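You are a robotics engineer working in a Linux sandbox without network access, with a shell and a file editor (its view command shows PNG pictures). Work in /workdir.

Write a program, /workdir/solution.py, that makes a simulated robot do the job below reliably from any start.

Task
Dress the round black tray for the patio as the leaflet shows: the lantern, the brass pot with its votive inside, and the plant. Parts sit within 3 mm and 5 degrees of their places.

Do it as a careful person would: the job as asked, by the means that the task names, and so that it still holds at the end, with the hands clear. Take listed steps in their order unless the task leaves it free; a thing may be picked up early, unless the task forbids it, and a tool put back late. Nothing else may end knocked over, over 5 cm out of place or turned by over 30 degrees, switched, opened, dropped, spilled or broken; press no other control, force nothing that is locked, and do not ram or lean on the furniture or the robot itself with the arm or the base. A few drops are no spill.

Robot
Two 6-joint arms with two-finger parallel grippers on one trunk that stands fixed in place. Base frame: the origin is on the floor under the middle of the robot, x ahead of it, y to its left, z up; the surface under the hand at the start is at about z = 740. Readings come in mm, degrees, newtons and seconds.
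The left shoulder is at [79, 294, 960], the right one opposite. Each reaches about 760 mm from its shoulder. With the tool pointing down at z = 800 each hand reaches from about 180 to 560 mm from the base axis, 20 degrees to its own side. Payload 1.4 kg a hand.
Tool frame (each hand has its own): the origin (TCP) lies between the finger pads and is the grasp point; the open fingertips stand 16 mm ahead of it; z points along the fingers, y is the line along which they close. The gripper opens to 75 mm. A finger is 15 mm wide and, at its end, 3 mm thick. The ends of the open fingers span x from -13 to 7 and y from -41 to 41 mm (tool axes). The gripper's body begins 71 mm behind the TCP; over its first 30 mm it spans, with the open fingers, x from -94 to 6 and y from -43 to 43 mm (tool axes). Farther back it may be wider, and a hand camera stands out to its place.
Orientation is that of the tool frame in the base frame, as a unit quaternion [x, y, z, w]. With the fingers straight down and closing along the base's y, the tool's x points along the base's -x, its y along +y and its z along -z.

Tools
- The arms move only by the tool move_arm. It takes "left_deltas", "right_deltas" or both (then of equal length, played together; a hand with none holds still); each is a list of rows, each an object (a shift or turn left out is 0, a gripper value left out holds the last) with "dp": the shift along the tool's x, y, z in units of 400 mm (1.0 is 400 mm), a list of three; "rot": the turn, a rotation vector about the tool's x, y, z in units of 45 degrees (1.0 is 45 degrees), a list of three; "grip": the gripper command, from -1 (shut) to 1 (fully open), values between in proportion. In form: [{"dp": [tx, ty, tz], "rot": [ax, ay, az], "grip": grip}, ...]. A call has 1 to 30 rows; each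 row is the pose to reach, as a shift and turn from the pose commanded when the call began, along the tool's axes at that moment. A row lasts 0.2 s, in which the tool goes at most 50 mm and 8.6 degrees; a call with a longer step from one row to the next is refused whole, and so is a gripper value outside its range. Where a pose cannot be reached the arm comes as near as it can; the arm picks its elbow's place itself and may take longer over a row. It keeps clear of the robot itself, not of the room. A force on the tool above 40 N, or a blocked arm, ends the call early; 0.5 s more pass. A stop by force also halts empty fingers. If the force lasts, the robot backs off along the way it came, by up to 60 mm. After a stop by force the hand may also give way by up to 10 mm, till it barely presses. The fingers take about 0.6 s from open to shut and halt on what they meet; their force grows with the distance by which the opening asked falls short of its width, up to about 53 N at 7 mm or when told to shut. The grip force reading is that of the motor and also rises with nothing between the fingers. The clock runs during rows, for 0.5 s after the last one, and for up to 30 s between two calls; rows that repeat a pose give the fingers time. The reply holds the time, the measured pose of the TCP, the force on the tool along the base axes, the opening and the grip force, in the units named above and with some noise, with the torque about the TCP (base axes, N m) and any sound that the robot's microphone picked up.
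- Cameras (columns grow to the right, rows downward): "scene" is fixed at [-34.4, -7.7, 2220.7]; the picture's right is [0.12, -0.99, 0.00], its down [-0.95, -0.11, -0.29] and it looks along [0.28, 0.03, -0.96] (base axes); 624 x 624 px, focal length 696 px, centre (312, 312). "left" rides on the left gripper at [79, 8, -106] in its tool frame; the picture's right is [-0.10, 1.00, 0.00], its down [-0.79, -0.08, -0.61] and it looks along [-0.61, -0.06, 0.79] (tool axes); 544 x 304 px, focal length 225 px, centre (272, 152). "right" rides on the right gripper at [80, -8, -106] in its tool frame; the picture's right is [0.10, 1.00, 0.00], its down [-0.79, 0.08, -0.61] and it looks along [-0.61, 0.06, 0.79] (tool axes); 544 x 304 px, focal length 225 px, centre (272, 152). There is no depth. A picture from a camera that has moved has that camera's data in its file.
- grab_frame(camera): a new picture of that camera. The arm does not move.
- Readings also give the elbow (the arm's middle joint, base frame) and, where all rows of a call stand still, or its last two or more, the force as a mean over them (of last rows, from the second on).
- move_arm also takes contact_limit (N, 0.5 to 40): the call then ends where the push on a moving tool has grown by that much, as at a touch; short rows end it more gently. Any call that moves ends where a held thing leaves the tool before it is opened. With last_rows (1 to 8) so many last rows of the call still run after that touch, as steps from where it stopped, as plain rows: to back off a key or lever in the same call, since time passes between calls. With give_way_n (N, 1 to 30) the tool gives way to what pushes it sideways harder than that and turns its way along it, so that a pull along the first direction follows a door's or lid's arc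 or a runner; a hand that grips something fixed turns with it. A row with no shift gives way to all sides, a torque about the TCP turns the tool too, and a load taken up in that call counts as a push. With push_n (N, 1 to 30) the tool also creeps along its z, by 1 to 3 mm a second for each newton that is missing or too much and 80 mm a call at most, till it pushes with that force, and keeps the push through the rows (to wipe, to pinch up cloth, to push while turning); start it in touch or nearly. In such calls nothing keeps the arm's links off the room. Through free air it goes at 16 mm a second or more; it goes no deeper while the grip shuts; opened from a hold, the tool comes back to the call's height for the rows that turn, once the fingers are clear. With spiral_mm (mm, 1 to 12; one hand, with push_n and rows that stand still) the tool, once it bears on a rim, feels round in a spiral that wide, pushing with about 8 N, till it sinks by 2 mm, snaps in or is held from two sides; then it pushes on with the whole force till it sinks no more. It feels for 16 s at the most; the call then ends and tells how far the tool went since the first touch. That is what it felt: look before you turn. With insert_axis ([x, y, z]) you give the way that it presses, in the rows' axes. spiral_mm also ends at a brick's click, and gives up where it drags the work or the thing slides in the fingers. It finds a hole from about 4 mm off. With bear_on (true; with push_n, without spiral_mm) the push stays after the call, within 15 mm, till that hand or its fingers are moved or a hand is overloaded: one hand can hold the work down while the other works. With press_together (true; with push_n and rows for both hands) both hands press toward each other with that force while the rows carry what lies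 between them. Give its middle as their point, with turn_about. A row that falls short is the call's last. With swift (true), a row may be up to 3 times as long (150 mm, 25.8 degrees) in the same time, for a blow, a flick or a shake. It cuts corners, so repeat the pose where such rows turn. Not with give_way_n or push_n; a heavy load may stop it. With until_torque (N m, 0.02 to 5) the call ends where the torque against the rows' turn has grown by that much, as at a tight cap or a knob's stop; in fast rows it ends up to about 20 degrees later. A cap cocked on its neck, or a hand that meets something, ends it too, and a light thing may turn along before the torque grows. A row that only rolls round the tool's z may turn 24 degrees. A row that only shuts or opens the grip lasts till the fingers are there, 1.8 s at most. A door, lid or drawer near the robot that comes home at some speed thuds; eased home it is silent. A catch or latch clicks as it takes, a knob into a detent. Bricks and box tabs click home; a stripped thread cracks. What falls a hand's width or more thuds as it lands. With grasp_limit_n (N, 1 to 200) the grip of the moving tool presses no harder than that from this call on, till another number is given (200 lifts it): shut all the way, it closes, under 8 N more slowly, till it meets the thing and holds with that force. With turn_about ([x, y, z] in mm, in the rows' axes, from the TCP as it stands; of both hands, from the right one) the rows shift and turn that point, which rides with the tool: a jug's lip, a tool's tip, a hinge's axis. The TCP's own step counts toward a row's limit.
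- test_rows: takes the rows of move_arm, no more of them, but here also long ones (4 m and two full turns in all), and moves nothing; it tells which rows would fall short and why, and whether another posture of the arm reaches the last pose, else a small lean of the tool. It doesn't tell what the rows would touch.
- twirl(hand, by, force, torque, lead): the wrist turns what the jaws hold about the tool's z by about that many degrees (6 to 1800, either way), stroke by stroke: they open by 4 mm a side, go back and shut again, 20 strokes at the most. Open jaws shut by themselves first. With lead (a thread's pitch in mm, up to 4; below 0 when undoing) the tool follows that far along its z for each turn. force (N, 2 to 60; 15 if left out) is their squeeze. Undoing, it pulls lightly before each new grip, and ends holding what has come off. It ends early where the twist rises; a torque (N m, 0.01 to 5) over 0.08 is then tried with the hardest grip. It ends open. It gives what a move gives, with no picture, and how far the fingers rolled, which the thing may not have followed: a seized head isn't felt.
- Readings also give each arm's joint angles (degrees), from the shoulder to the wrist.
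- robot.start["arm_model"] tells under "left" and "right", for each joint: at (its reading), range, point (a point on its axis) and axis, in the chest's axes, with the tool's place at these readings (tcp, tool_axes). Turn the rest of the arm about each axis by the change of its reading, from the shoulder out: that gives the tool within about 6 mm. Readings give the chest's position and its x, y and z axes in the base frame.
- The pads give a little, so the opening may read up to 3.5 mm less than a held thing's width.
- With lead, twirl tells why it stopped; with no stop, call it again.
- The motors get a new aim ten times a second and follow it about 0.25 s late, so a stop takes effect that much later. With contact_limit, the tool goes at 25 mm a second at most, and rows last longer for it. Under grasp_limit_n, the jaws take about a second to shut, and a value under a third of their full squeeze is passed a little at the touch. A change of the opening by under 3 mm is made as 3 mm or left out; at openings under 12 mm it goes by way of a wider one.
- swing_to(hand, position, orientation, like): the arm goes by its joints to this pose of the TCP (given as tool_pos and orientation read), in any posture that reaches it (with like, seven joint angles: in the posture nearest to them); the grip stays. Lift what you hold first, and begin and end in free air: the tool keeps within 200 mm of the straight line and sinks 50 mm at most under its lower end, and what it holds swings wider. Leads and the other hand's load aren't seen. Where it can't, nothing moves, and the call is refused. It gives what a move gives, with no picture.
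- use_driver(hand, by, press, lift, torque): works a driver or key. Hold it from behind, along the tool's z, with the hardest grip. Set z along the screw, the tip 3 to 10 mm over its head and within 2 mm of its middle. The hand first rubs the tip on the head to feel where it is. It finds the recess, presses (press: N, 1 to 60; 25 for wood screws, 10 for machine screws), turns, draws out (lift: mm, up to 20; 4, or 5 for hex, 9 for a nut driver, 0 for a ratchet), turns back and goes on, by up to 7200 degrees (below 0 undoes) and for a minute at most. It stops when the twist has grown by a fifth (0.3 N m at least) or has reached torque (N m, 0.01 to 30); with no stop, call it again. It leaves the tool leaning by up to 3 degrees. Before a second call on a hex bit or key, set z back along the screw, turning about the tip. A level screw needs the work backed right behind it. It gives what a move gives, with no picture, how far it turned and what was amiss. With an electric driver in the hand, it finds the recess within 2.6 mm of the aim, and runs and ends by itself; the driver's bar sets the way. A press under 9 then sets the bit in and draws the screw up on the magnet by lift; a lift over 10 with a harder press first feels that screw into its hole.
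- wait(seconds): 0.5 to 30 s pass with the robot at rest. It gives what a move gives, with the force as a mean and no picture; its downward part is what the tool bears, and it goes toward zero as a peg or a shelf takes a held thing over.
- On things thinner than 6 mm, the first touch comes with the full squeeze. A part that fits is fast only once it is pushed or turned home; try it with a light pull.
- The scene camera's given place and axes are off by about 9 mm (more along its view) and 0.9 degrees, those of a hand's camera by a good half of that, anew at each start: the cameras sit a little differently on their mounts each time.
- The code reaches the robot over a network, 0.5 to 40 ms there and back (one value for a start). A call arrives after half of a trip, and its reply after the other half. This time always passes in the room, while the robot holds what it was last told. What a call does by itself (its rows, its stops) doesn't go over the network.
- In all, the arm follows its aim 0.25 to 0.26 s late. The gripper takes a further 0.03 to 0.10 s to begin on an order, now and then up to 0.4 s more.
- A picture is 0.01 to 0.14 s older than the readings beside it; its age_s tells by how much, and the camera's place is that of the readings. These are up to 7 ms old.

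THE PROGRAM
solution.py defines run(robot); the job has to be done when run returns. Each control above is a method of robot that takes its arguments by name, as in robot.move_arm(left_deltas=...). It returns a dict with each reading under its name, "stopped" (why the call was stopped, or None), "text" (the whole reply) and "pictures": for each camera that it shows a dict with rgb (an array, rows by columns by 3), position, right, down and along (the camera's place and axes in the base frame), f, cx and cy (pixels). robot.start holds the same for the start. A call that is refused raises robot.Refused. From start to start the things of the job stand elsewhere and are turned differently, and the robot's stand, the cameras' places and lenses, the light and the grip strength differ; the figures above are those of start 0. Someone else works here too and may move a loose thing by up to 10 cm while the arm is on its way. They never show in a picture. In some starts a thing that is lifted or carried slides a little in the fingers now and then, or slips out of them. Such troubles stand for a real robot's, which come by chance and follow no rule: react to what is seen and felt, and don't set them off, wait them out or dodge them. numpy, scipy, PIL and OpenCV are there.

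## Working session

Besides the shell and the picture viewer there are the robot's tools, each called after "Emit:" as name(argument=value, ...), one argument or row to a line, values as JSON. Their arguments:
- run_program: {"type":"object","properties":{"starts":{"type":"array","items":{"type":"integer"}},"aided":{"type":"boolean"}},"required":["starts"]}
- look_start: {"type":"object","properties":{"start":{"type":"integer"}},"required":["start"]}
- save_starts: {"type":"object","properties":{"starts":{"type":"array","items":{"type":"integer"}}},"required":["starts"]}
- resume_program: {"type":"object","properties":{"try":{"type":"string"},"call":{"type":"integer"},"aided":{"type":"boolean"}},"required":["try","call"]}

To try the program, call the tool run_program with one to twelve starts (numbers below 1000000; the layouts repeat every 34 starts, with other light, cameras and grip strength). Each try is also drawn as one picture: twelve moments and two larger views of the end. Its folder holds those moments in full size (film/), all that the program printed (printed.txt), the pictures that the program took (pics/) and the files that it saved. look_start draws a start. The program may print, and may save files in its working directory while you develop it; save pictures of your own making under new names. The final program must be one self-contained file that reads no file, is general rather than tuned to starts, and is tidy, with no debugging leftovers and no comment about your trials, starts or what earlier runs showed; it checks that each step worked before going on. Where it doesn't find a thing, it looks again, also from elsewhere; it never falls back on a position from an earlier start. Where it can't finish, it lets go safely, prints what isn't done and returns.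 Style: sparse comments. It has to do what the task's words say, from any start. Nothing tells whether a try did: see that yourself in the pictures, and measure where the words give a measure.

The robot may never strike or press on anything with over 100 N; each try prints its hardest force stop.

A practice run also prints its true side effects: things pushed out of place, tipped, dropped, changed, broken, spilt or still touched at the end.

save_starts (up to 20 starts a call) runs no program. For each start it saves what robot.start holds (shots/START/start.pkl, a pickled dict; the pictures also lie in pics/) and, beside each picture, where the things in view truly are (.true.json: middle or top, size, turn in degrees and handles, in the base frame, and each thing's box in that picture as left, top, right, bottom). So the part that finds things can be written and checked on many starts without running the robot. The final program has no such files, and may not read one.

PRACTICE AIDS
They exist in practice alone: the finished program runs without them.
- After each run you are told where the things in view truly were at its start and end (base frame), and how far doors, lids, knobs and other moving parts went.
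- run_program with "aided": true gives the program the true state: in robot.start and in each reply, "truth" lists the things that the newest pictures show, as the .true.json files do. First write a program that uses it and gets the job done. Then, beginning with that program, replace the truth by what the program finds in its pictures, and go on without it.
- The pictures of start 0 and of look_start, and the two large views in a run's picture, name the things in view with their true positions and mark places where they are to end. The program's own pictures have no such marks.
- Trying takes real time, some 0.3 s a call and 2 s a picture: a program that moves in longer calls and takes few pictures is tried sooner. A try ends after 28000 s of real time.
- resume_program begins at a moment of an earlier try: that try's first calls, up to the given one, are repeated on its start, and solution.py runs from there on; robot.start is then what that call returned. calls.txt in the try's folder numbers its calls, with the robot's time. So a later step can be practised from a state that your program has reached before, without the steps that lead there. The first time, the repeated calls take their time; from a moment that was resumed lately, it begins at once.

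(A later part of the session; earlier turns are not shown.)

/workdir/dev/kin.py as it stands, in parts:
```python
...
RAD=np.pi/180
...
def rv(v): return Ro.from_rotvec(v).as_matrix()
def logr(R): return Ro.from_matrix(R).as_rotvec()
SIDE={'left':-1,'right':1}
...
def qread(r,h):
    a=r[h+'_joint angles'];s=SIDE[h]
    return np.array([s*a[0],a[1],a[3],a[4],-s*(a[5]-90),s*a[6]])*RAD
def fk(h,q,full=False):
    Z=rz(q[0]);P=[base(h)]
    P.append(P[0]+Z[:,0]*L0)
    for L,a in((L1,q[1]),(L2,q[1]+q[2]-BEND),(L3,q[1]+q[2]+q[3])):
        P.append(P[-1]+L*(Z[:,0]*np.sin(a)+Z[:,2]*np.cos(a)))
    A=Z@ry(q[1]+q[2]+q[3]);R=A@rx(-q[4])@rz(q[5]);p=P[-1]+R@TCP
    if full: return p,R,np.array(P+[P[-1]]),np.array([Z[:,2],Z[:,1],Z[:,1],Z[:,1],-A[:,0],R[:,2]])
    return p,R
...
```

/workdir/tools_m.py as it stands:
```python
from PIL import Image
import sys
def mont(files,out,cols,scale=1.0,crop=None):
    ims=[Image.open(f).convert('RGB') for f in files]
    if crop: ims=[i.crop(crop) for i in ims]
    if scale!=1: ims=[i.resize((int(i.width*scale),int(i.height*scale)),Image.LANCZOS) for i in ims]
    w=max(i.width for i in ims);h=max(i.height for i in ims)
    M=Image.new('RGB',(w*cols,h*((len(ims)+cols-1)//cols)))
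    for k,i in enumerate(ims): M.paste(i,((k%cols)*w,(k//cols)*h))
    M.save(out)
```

View /workdir/pics/a.png

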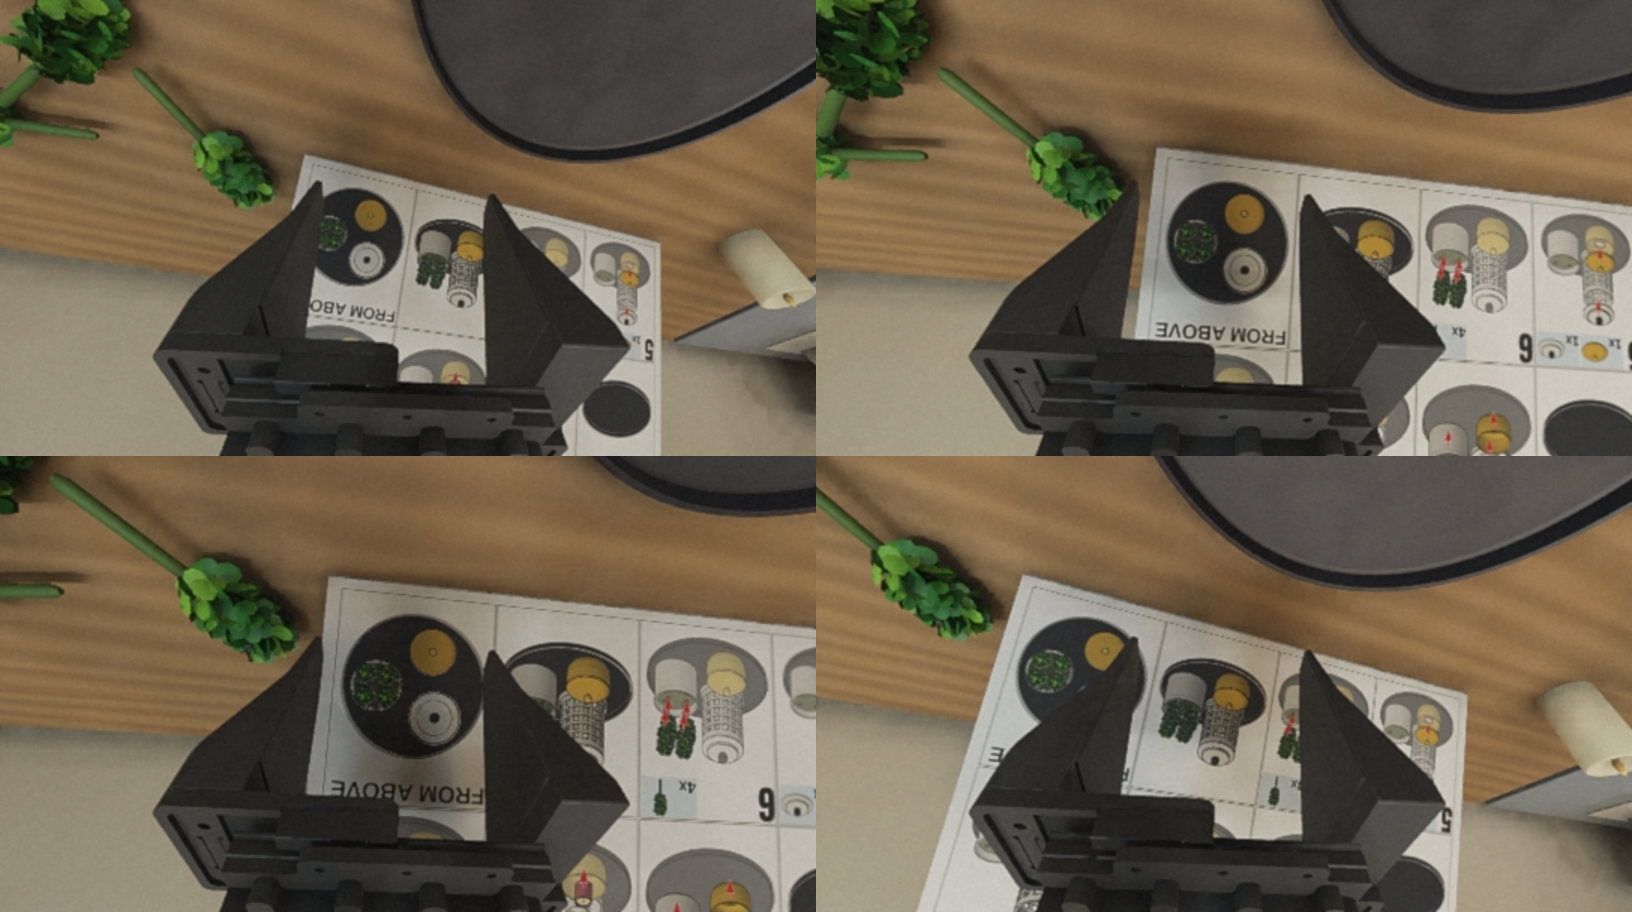

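```bash
cd /workdir && cat > t6.py <<'E'
import sys;sys.path.insert(0,'dev')
from kin import *
import cv2,json
from scipy.optimize import least_squares
from scipy.ndimage import map_coordinates,gaussian_filter
F=224.7
def ray(p): return np.c_[(p-[271.5,151.5])/F,np.ones(len(p))]
def ridge(G,a,b):
    a=np.array(a,float);b=np.array(b,float)
    for it in range(3):
        t=(b-a)/np.linalg.norm(b-a);n=np.array([-t[1],t[0]]);S=np.linspace(0,1,int(np.linalg.norm(b-a)));P=a+(b-a)*S[:,None]
        s=np.arange(-2.5,2.51,.1);Q=P[:,None]+n*s[None,:,None]
        I=map_coordinates(G,[Q[...,1],Q[...,0]],order=3);d=s[I[:,10:-10].argmin(1)+10] if it else s[I.argmin(1)]
        k=np.polyfit(S,d,1);a=a+n*k[1];b=b+n*(k[0]+k[1])
    return P+n*d[:,None]
out=[]
for fn,oy,L in (('010',0,dict(h=[((590,263),(1340,352)),((690,575),(800,585)),((1060,600),(1350,611))],v=[((586,270),(559,550)),((806,297),(803,335)),((1007,322),(1003,470)),((1194,346),(1201,595))])),
             ('012',760,dict(h=[((575,981),(1340,1059)),((1060,1359),(1350,1366))],v=[((569,990),(536,1310)),((1067,1042),(1068,1280)),((1288,1062),(1302,1355))]))):
    im=cv2.imread(f'runs/004_start0/pics/{fn}_right.png');G=gaussian_filter(im.astype(float).mean(2),.6)
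    R={k:[ray(ridge(G,*[(np.array(p)-[0,oy]+.5)/2.5-.5 for p in l])) for l in L[k]] for k in L}
    def res(x):
        M=rv(x);o=[]
        for k,ax in(('h',1),('v',0)):
            for r in R[k]:
                Y=r@M;y=Y[:,ax]/Y[:,2];o+=list((y-np.median(y))*F)
        return o
    s=least_squares(res,[0,0,.1],loss='soft_l1',f_scale=.2);M=rv(s.x);print(s.x/RAD,np.std(s.fun))
    def W(P): Y=np.c_[P,np.ones(len(P))]@M.T;return Y[:,:2]/Y[:,2:]*F+[271.5,151.5]
    c=ray((np.array([[686,405] if oy==0 else [690,1142-760]])+.5)/2.5-.5)@M;c=c[0,:2]/c[0,2]
    r0=(102 if oy==0 else 120)/2.5/F
    g=np.linspace(1.15,-1.15,800)*r0;P=np.stack(np.meshgrid(c[0]+g,c[1]+g),-1).reshape(-1,2);U=W(P).reshape(800,800,2).astype(np.float32)
    Z=cv2.remap(im,U[...,0],U[...,1],cv2.INTER_CUBIC);out.append(Z)
    Gz=gaussian_filter(Z.astype(float)[...,2],3)
    def circ(c,r,pol,w=12):
        c=np.array(c,float)
        for it in range(6):
            a=np.arange(180)*np.pi/90;n=np.c_[np.cos(a),np.sin(a)];s=np.arange(-w,w+.1,.25);Q=c+n[:,None]*(r+s)[None,:,None]
            I=map_coordinates(Gz,[Q[...,1],Q[...,0]],order=1);D=np.gradient(I,axis=1)*pol if abs(pol)==1 else I*pol;d=s[D.argmax(1)]
            A=np.c_[n,np.ones(180)];x=least_squares(lambda x:A@x-d,[0,0,0],loss='soft_l1').x;c+=x[:2];r+=x[2]
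        cv2.circle(Z,tuple(np.round(c*16).astype(int)),int(r*16),(0,0,255),1,cv2.LINE_AA,4)
        return c,r,np.std(A@x-d)
    T=circ((400,400),345,1,20);k=161/T[1];print('tray',T)
    for n,c0,r,pol,w in(('lant',(305,243),122,-1,18),('knob',(305,243),25,1,12),('pot',(305,560),113,-1,18),('plant',(585,400),120,-1,14),('plant2',(585,400),117,2,12)):
        c,r,e=circ(c0,r,pol,w);d=(c-T[0])*k;print(n,'x %.1f y %.1f r %.1f'%(-d[1],-d[0],r*k),'pol %.1f %.1f'%(np.hypot(*d),np.degrees(np.arctan2(-d[0],-d[1]))),round(e,2))
cv2.imwrite('pics/a.png',np.hstack(out))
E
python t6.py
```

```text
[-6.23 -6.29  5.44] 0.511094445694955
tray (array([396.86, 404.85]), np.float64(350.5058452144985), np.float64(6.069264192477317))
lant x 67.6 y 48.5 r 54.7 pol 83.2 35.7 2.9
knob x 68.3 y 49.5 r 11.2 pol 84.4 36.0 0.59
pot x -79.9 y 36.7 r 52.7 pol 87.9 155.3 1.14
plant x 6.6 y -85.1 r 57.4 pol 85.4 -85.5 4.82
plant2 x 6.4 y -85.5 r 53.3 pol 85.7 -85.7 5.54
[-4.93 -6.67  4.03] 0.8063433019344511
tray (array([400.61, 397.43]), np.float64(350.4400184205128), np.float64(7.679711925204628))
lant x 68.5 y 50.8 r 55.2 pol 85.3 36.6 5.94
knob x 68.6 y 50.8 r 11.5 pol 85.4 36.5 0.74
pot x -79.8 y 38.9 r 52.7 pol 88.8 154.0 1.62
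plant x 5.5 y -83.3 r 57.2 pol 83.5 -86.2 4.69
plant2 x 5.4 y -83.6 r 53.6 pol 83.8 -86.3 5.16
```

View /workdir/pics/a.png

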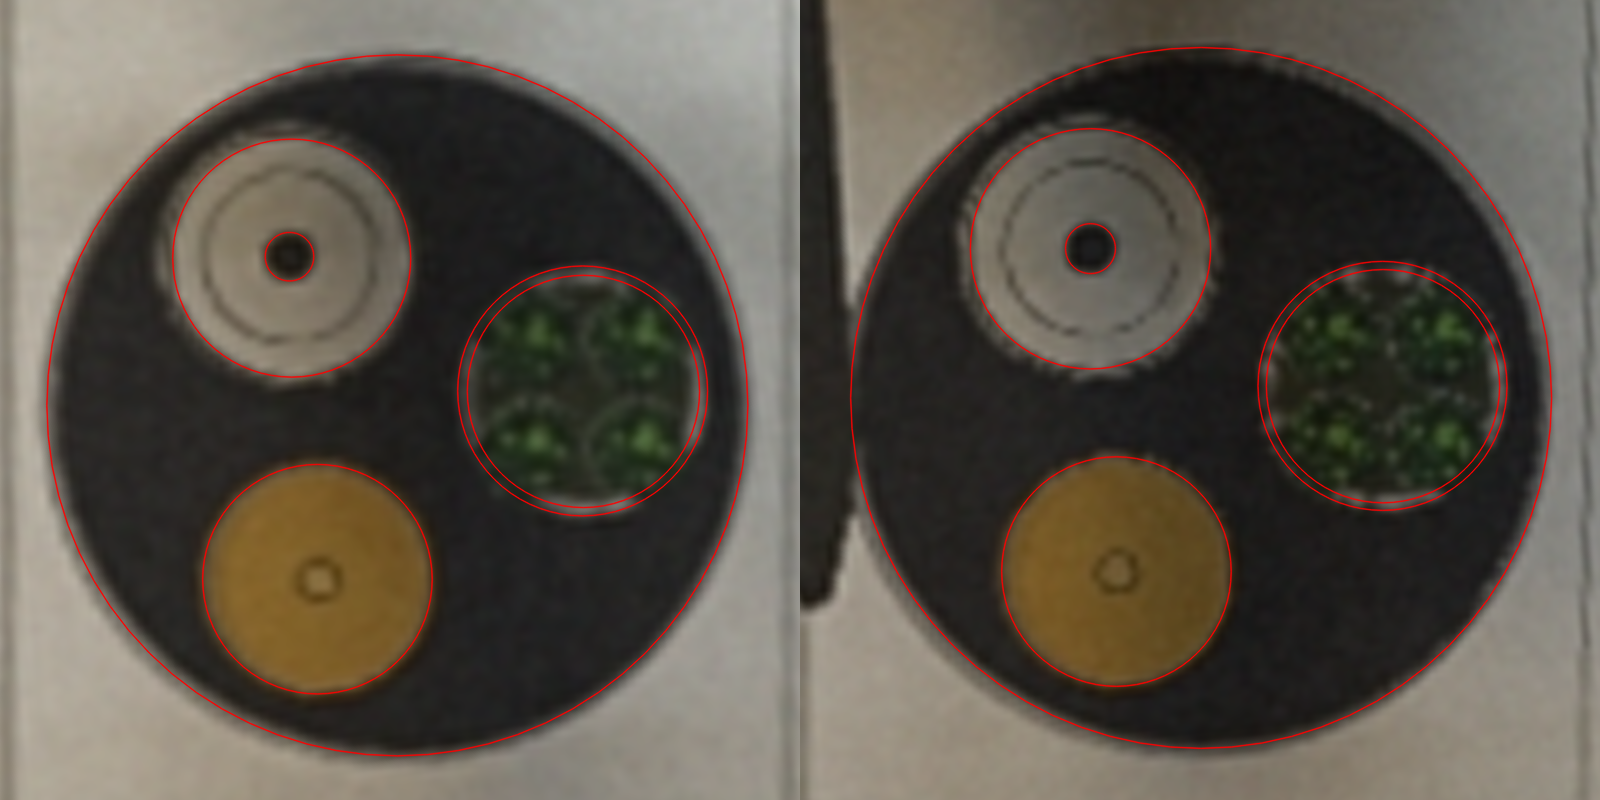

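```bash
cd /workdir && cat > t7.py <<'E'
import sys;sys.path.insert(0,'dev')
from kin import *
import cv2
from scipy.optimize import least_squares
from scipy.special import erf
F=224.7
out=[]
for fn,c0,r0,rot in (('010',(274,161.5),40.5,[-6.23,-6.29,5.44]),('012',(275.5,152.3),48,[-4.93,-6.67,4.03])):
    im=cv2.imread(f'runs/004_start0/pics/{fn}_right.png').astype(float)[...,2]
    yy,xx=np.mgrid[:304,:544];M0=rv(np.array(rot)*RAD)
    ray=np.stack([(xx-271.5)/F,(yy-151.5)/F,xx*0+1.],-1)
    cr=np.array([(c0[0]-271.5)/F,(c0[1]-151.5)/F,1])
    def plane(x,ray):
        M=rv(x[:3]*RAD)@M0;Y=ray@M;c=cr@M;P=(Y[...,:2]/Y[...,2:]-c[:2]/c[2])*F/r0*161*(1+x[3]*.01)
        return np.stack([P[...,1]-x[4],P[...,0]-x[5]],-1)
    P=plane(np.zeros(6),ray);r=np.hypot(P[...,0],P[...,1])
    m=(r<178)&(im>0)&(np.abs(P[...,1])<150)|(r<150)
    m|=(abs(P[...,1]+185)<22)&(abs(P[...,0])<200)&(P[...,1]>-197)
    m|=(abs(P[...,0]+205)<18)&(abs(P[...,1])<170)
    if fn=='010': m|=(r<178)
    m|=(r<178)&(P[...,1]<0)
    dp=np.hypot(P[...,0]-6,P[...,1]+85);m&=dp>51
    R=ray[m];I=im[m]
    def model(x):
        P=plane(x,R);s=x[6]*1.414
        def disc(c,r): return .5*(1-erf((np.hypot(P[:,0]-c[0],P[:,1]-c[1])-r)/s))
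        def ring(c,r): return np.exp(-((np.hypot(P[:,0]-c[0],P[:,1]-c[1])-r)/s)**2)
        a,b,c=x[7:9],x[9:11],x[11:13]
        B=[P[:,0]*0+1,disc((0,0),161),ring((0,0),161),disc((0,0),x[13]),disc(a,59.5),ring(a,55),ring(a,x[14]),disc(a,11),disc(b,x[15]),ring(b,x[16]),ring(b,x[15]),disc(c,56),ring(c,53.5),
           np.exp(-((P[:,1]-x[17])/s)**2),np.exp(-((P[:,0]-x[18])/s)**2)]
        u,v=P[:,0]/160,P[:,1]/160;sh=np.exp(np.c_[u,v,u*u,u*v,v*v,u**3,u*u*v,u*v*v,v**3]@x[19:28]);B=np.array(B).T*sh[:,None]
        return B@np.linalg.lstsq(B,I,rcond=None)[0]
    x0=np.r_[np.zeros(6),3.5,68,50,-80,38,6,-85,156,40,52.5,9,-183,-206,np.zeros(9)]
    s=least_squares(lambda x:model(x)-I,x0,loss='soft_l1',f_scale=4,x_scale=np.r_[np.ones(19),np.ones(9)*.1]);print(s.x[:19],np.std(s.fun))
    sd=np.sqrt(np.diag(np.linalg.pinv(s.jac.T@s.jac)))*np.std(s.fun);print(sd[:19])
    for k in (7,9,11): print(np.hypot(*s.x[k:k+2]).round(2),np.degrees(np.arctan2(s.x[k+1],s.x[k])).round(2))
    A=im*0;A[m]=model(s.x);D=im*0;D[m]=128+4*(I-A[m])
    out.append(np.hstack([Z[80:230,200:350] for Z in (im,A,D)]))
cv2.imwrite('pics/a.png',cv2.resize(np.vstack(out),None,fx=3,fy=3,interpolation=cv2.INTER_NEAREST))
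E
python t7.py
```

```text
[  -1.78   -1.99   -0.25   -1.57   -4.6     2.78    2.56   71.95   49.15  -78.43   36.81    8.72  -87.64  163.8    39.56   53.55    8.77 -181.77 -207.24] 7.173344835672179
[0.25 0.22 0.07 0.21 0.16 0.13 0.05 0.26 0.26 0.22 0.21 0.43 0.37 0.78 0.25 0.7  0.53 0.37 0.5 ]
87.14 34.34
86.64 154.86
88.08 -84.32
[  -1.42    0.31    0.14   -2.89   -1.4     2.57    1.73   69.81   47.52  -76.07   35.71    8.99  -84.77  154.55   38.72   51.9     8.66 -176.59 -201.07] 6.949809888423611
[0.26 0.18 0.06 0.15 0.18 0.13 0.04 0.25 0.21 0.18 0.18 0.31 0.29 0.24 0.18 0.35 0.34 0.27 0.4 ]
84.45 34.24
84.04 154.85
85.25 -83.94[ WARN:0@25.112] global loadsave.cpp:1063 imwrite_ Unsupported depth image for selected encoder is fallbacked to CV_8U.
```

View /workdir/pics/a.png

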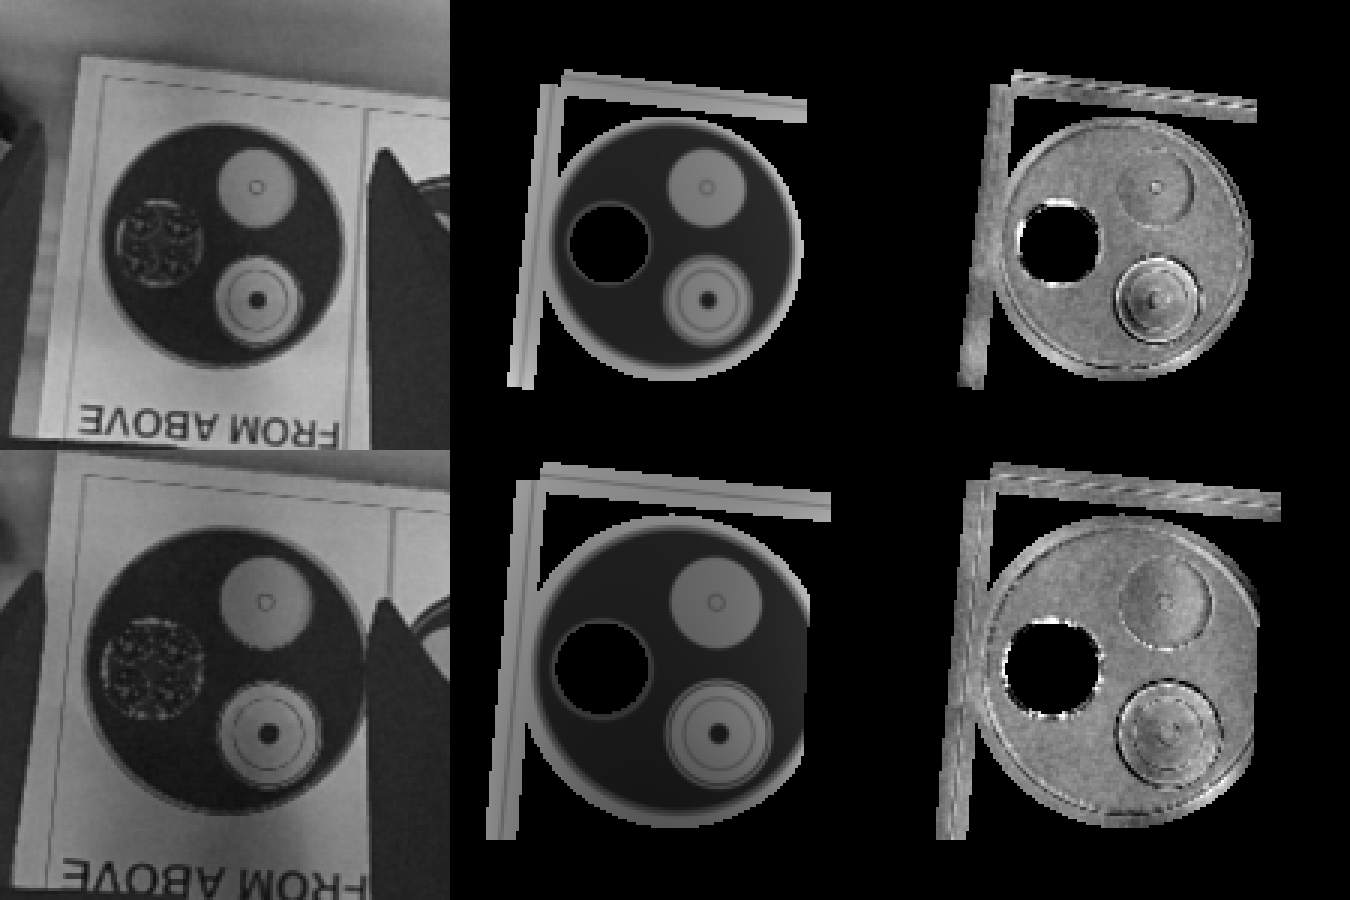

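```bash
cd /workdir && cat >> t7.py <<'E'
E
python - <<'E'
import re
s=open('/workdir/t7.py').read()
s=s.replace("    A=im*0;","""    Pf=plane(s.x,ray);prof=[]
    for c,lo,hi in(((0,0),146,172),(s.x[7:9],30,68),(s.x[9:11],44,60)):
        rr=np.hypot(Pf[...,0]-c[0],Pf[...,1]-c[1]);g=np.arange(lo,hi,1.);mm=m&(Pf[...,1]<120) if lo>100 else m
        print(' '.join('%d:%d'%(a,np.mean(im[mm&(abs(rr-a)<.6)])) for a in g))
    A=im*0;""")
exec(s)
E
```

```text
[  -1.78   -1.99   -0.25   -1.57   -4.6     2.78    2.56   71.95   49.15  -78.43   36.81    8.72  -87.64  163.8    39.56   53.55    8.77 -181.77 -207.24] 7.173344835672179
[0.25 0.22 0.07 0.21 0.16 0.13 0.05 0.26 0.26 0.22 0.21 0.43 0.37 0.78 0.25 0.7  0.53 0.37 0.5 ]
87.14 34.34
86.64 154.86
88.08 -84.32
146:38 147:37 148:35 149:35 150:35 151:34 152:34 153:32 154:33 155:36 156:40 157:44 158:51 159:63 160:73 161:81 162:92 163:98 164:106 165:116 166:130 167:137 168:148 169:151 170:151 171:154
30:127 31:125 32:129 33:125 34:125 35:124 36:120 37:113 38:109 39:100 40:97 41:101 42:114 43:117 44:122 45:122 46:127 47:127 48:122 49:129 50:128 51:122 52:129 53:119 54:113 55:97 56:82 57:76 58:70 59:68 60:61 61:51 62:42 63:42 64:39 65:34 66:33 67:33
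44:116 45:120 46:120 47:118 48:116 49:114 50:111 51:105 52:95 53:87 54:74 55:64 56:55 57:48 58:42 59:39
[  -1.42    0.31    0.14   -2.89   -1.4     2.57    1.73   69.81   47.52  -76.07   35.71    8.99  -84.77  154.55   38.72   51.9     8.66 -176.59 -201.07] 6.949809888423611
[0.26 0.18 0.06 0.15 0.18 0.13 0.04 0.25 0.21 0.18 0.18 0.31 0.29 0.24 0.18 0.35 0.34 0.27 0.4 ]
84.45 34.24
84.04 154.85
85.25 -83.94
146:29 147:28 148:27 149:27 150:26 151:29 152:32 153:36 154:44 155:54 156:64 157:67 158:79 159:82 160:85 161:101 162:111 163:117 164:124 165:125 166:122 167:124 168:123 169:121 170:120 171:123
30:108 31:106 32:105 33:110 34:106 35:99 36:102 37:97 38:81 39:76 40:91 41:98 42:100 43:108 44:106 45:106 46:110 47:108 48:110 49:106 50:112 51:107 52:104 53:96 54:76 55:65 56:59 57:68 58:62 59:50 60:42 61:37 62:33 63:27 64:27 65:27 66:27 67:29
44:103 45:101 46:101 47:101 48:97 49:94 50:91 51:76 52:65 53:58 54:47 55:40 56:35 57:33 58:33 59:31[ WARN:0@27.356] global loadsave.cpp:1063 imwrite_ Unsupported depth image for selected encoder is fallbacked to CV_8U.
```

```bash
cd /workdir
python -c "
from tools_m import *
mont([f'runs/008_start2/pics/{n}.png' for n in '005_left 007_left 010_left 014_left 018_left 022_left 024_left 027_left 031_left 033_left 035_left 038_left 040_left 042_left 047_right'.split()],'pics/a.png',3)
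mont([f'runs/008_start2/pics/{n:03d}_right.png' for n in (49,52,54,56,58,61,63,65,70,72,75,77)],'pics/b.png',3)"
```

```text
(no output)
```

View /workdir/pics/a.png

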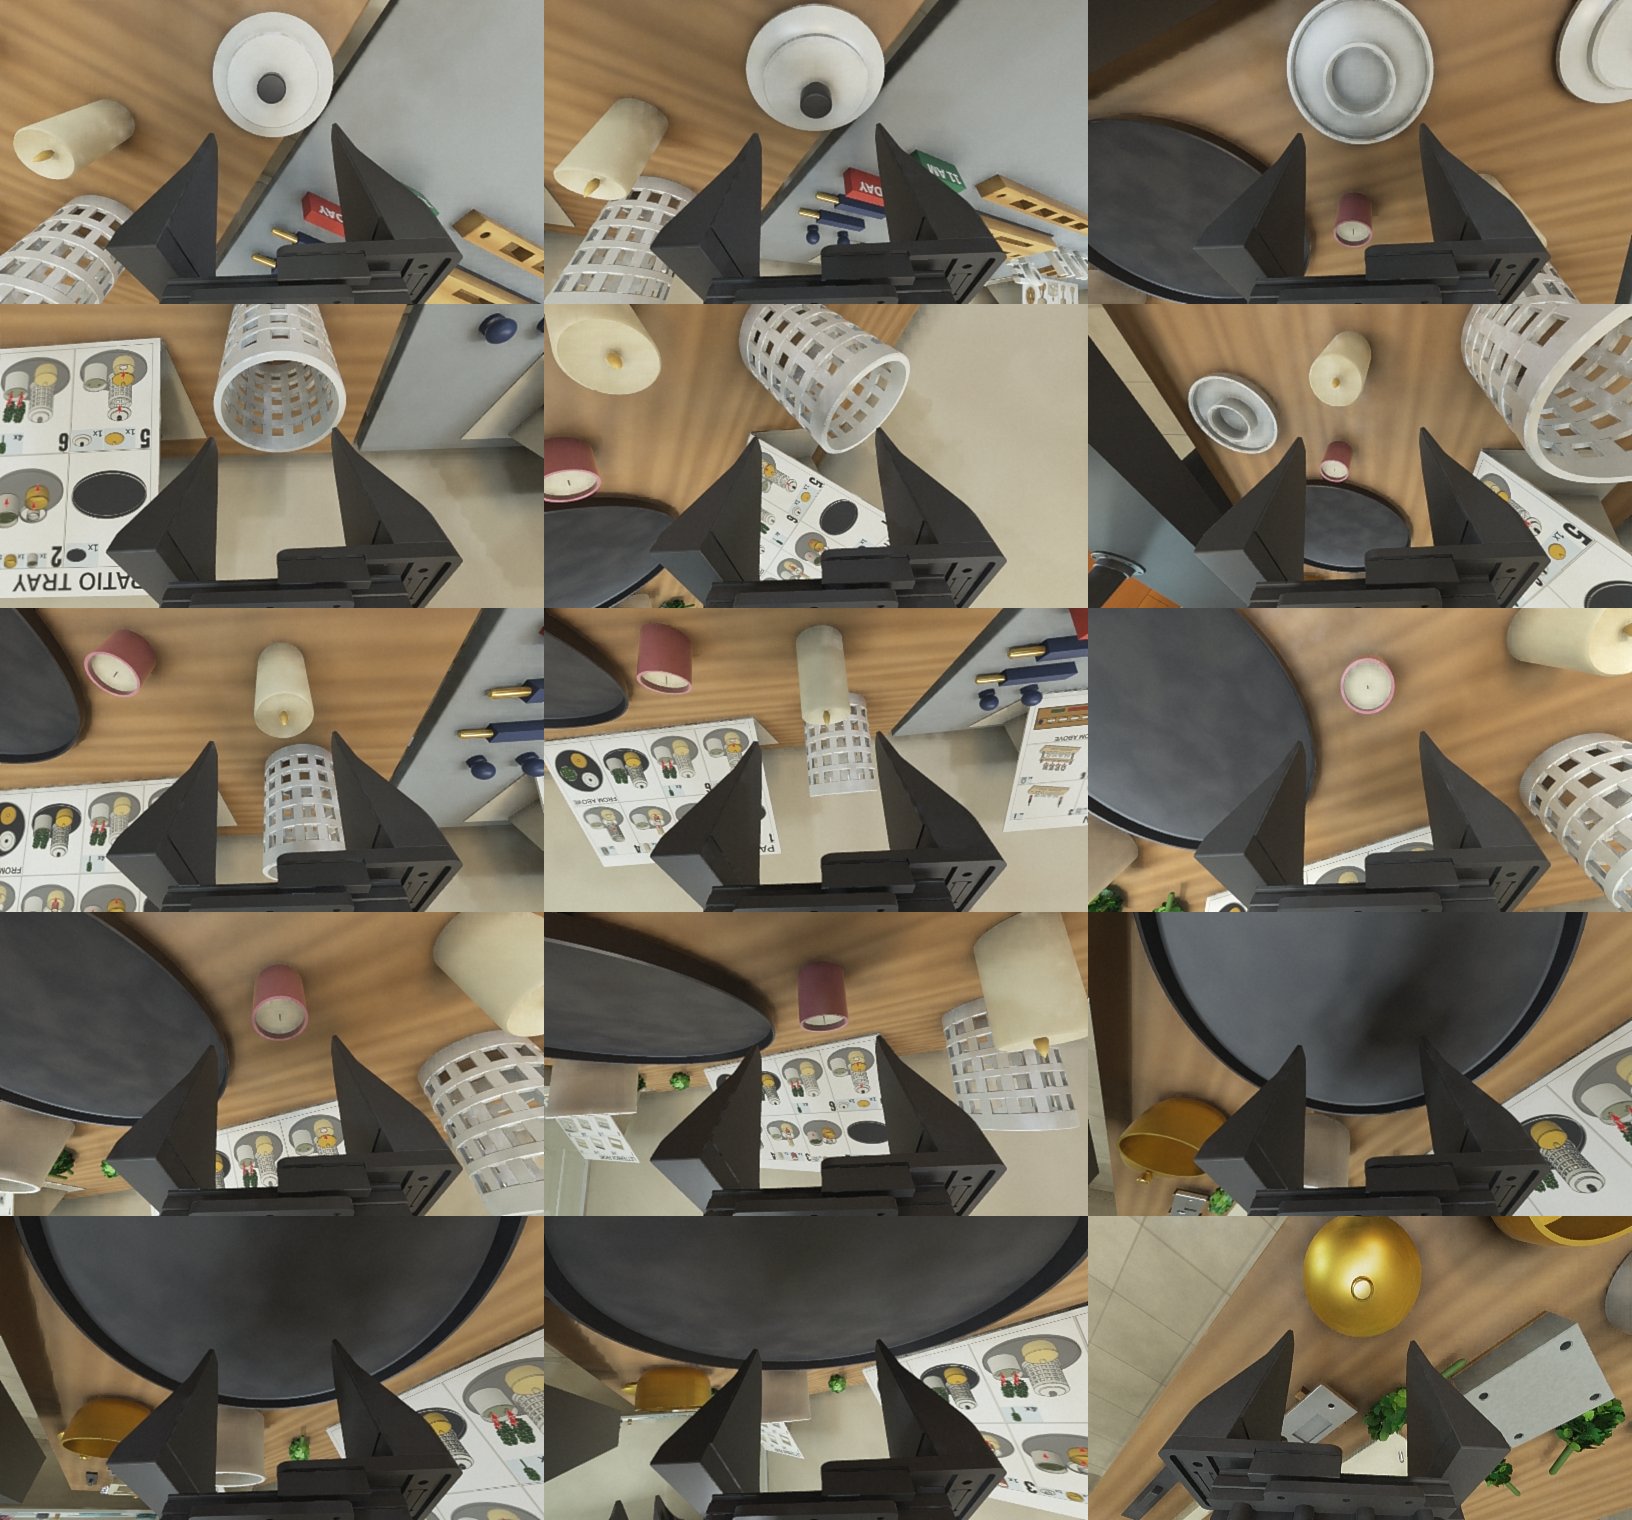

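View /workdir/pics/b.png

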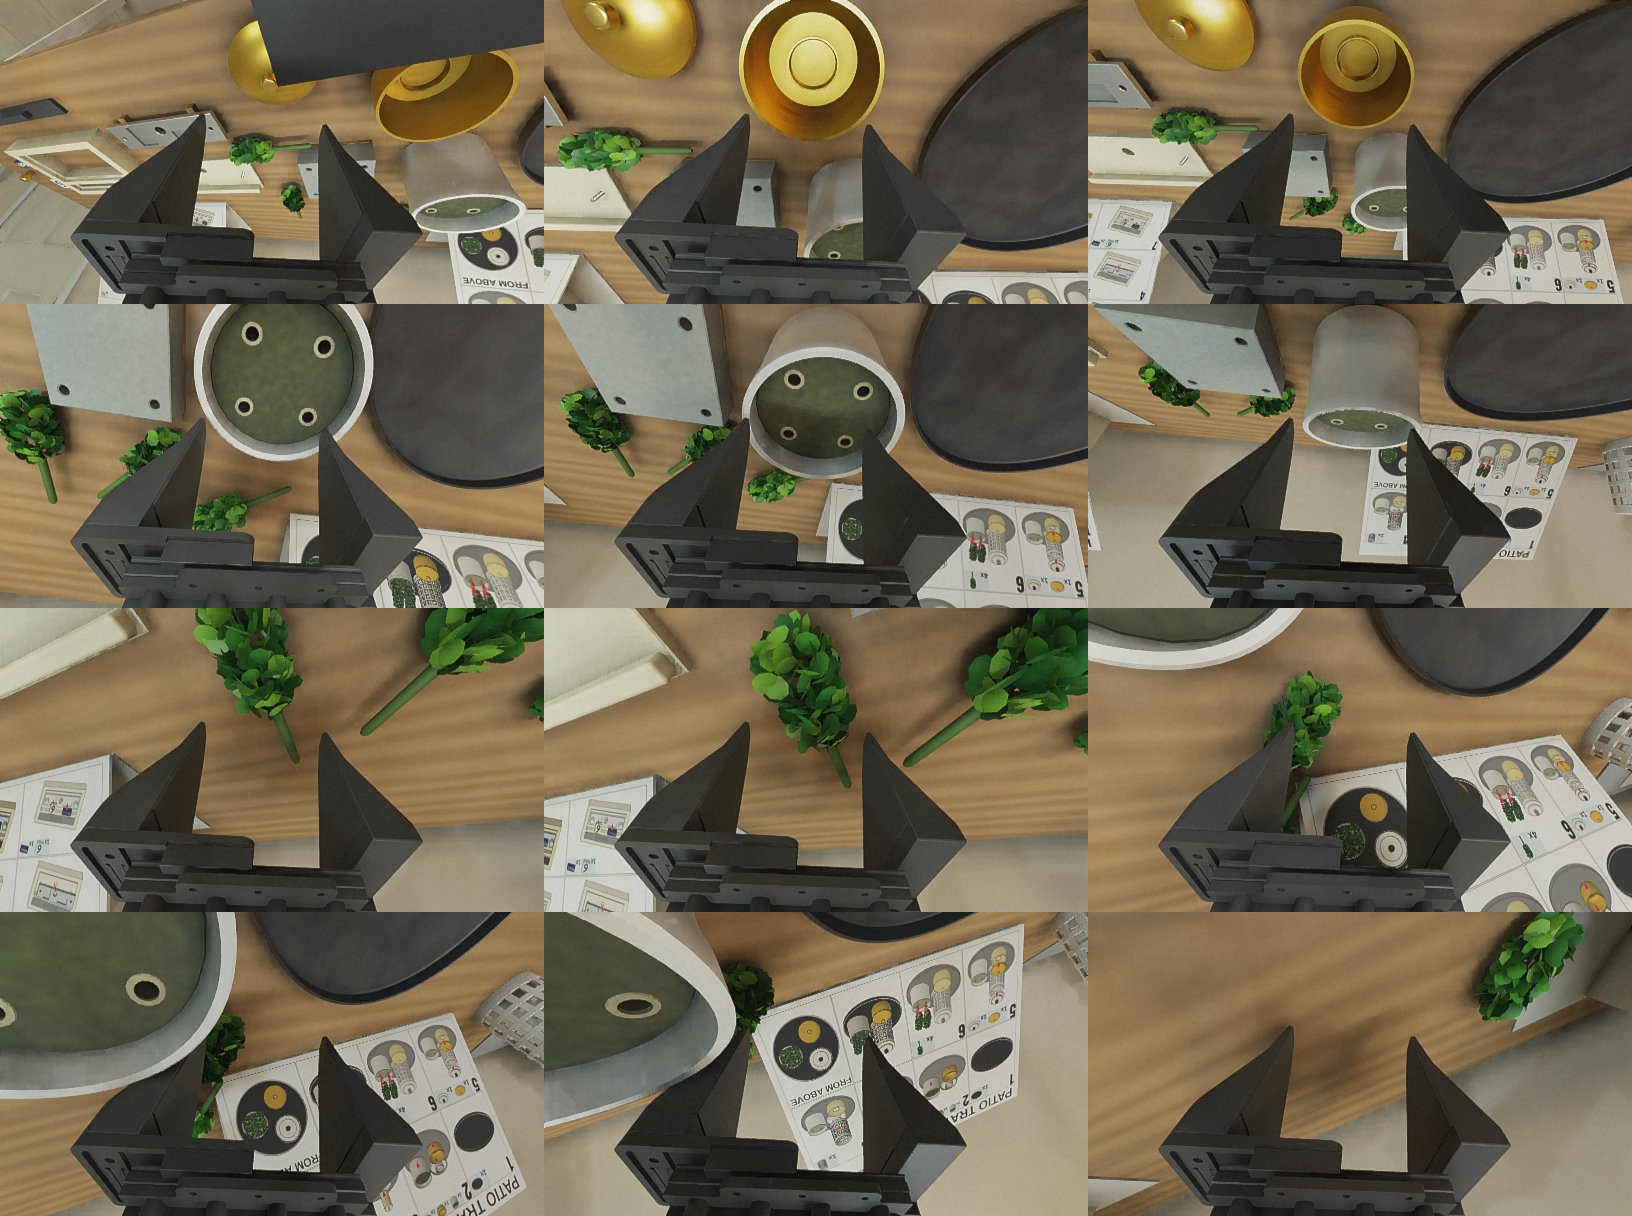

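```bash
cd /workdir && python -c "
from tools_m import *
mont([f'shots/{i}/pics/000_{h}.png' for i in range(3,39,2) for h in ('left','right')],'pics/a.png',6,.5)"
python - <<'E'
import sys,pickle;sys.path.insert(0,'/workdir/dev')
from kin import *
for h in SIDE:
    A=[];Bs=[];fs=[]
    for i in range(40):
        s=pickle.load(open(f'/workdir/shots/{i}/start.pkl','rb'));p=s['pictures'][h]
        R=Ro.from_quat(s[h+'_orientation']).as_matrix();t=np.array(s[h+'_tool_pos'])
        C=np.array([p['right'],p['down'],p['along']]).T
        q=qread(s,h);p1,R1=fk(h,q)
        A.append(np.r_[R.T@(p['position']-t),logr(R.T@C)/RAD]);Bs.append(np.r_[t-p1,logr(R@R1.T)/RAD,s['chest position']]);fs.append((p['f'],p['cx'],p['cy']))
    np.set_printoptions(precision=3);print(np.mean(A,0),np.std(A,0));print(np.mean(Bs,0),np.std(Bs,0),set(fs))
print(s.keys())
E
```

```text
[  79.459    8.017 -105.59   -28.441  -31.367   91.766] [0.608 0.466 0.55  0.072 0.068 0.062]
[ -0.01    0.05   -0.044   0.003   0.001   0.022  -0.013  -0.005 960.032] [0.2   0.191 0.229 0.065 0.056 0.058 0.105 0.089 0.108] {(224.7, 272.0, 152.0)}
[  79.507   -7.426 -106.337  -30.581  -27.72    81.083] [0.956 0.848 0.443 0.077 0.063 0.075]
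[  0.018   0.037  -0.032  -0.      0.005   0.008  -0.013  -0.005 960.032] [0.231 0.238 0.191 0.062 0.068 0.068 0.105 0.089 0.108] {(224.7, 272.0, 152.0)}
dict_keys(['stopped', 'text', 'time_s', 'left_tool_pos', 'left_orientation', 'left_contact_force', 'left_ft_torque', 'left_width', 'left_grasp_force', 'left_joint angles', 'left_elbow', 'right_tool_pos', 'right_orientation', 'right_contact_force', 'right_ft_torque', 'right_width', 'right_grasp_force', 'right_joint angles', 'right_elbow', 'chest position', 'chest axes', 'pictures', 'arm_model'])
```

View /workdir/pics/a.png

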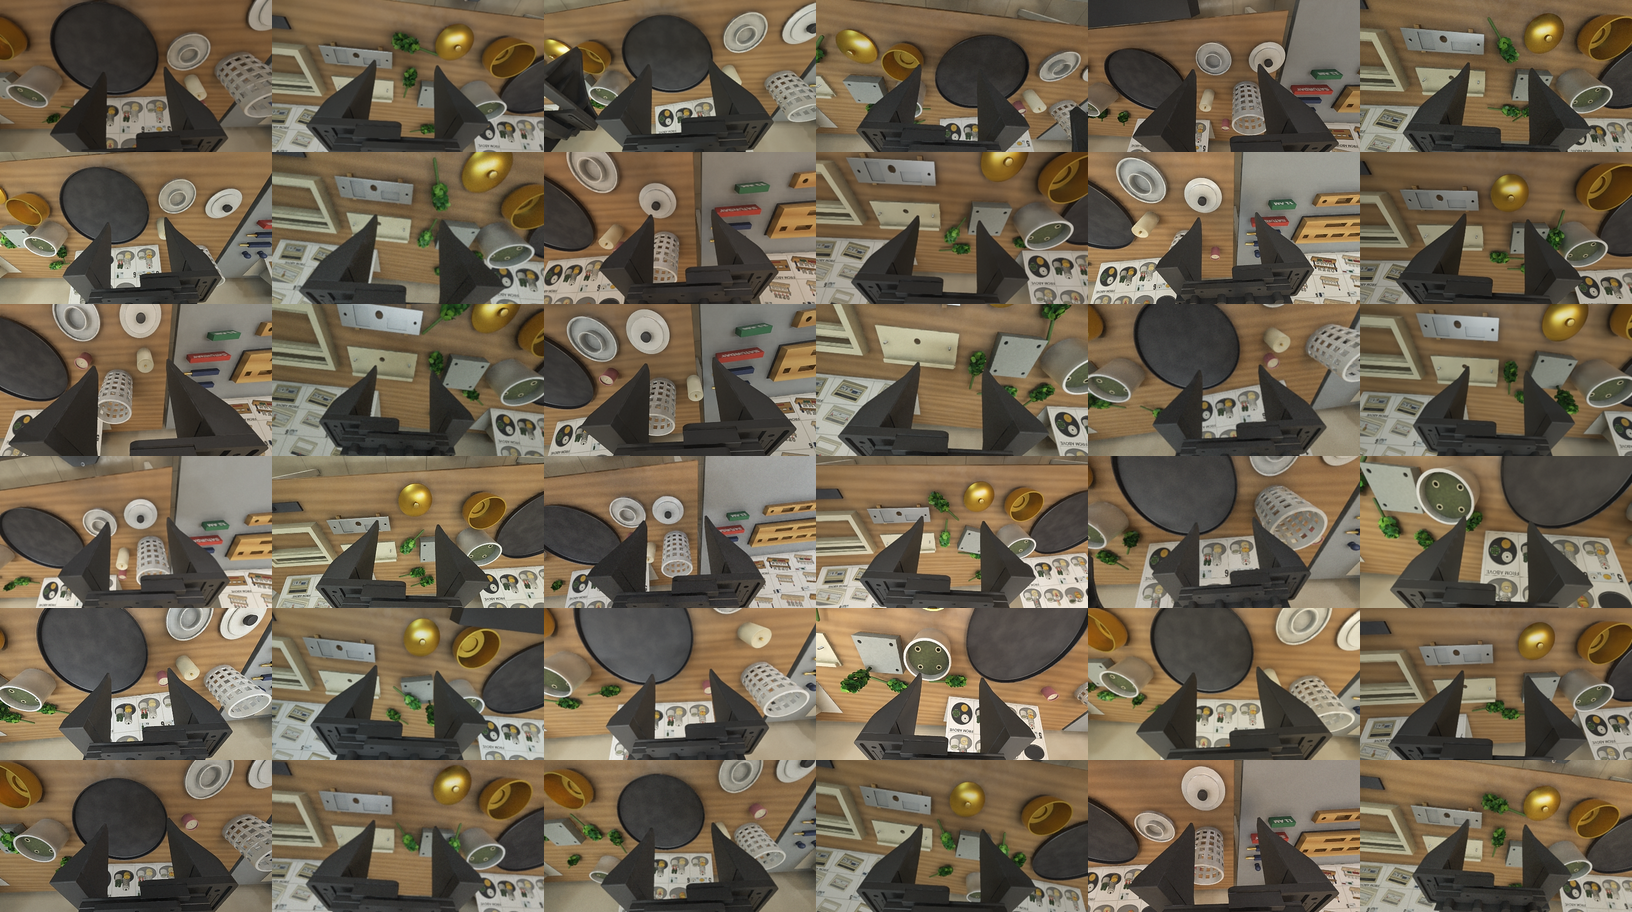

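```bash
cd /workdir && python - <<'E'
import cv2,numpy as np
a=cv2.imread('runs/008_start2/pics/083_right.png');b=cv2.imread('runs/008_start2/pics/027_left.png');a=cv2.imread('runs/008_start2/pics/077_right.png')
f=lambda im:(255*(im/255.)**.6).astype(np.uint8)
cv2.imwrite('pics/a.png',np.vstack([cv2.resize(f(x)[100:304,50:480],None,fx=3.6,fy=3.6,interpolation=cv2.INTER_CUBIC) for x in (a,b)]))
E
```

```text
(no output)
```

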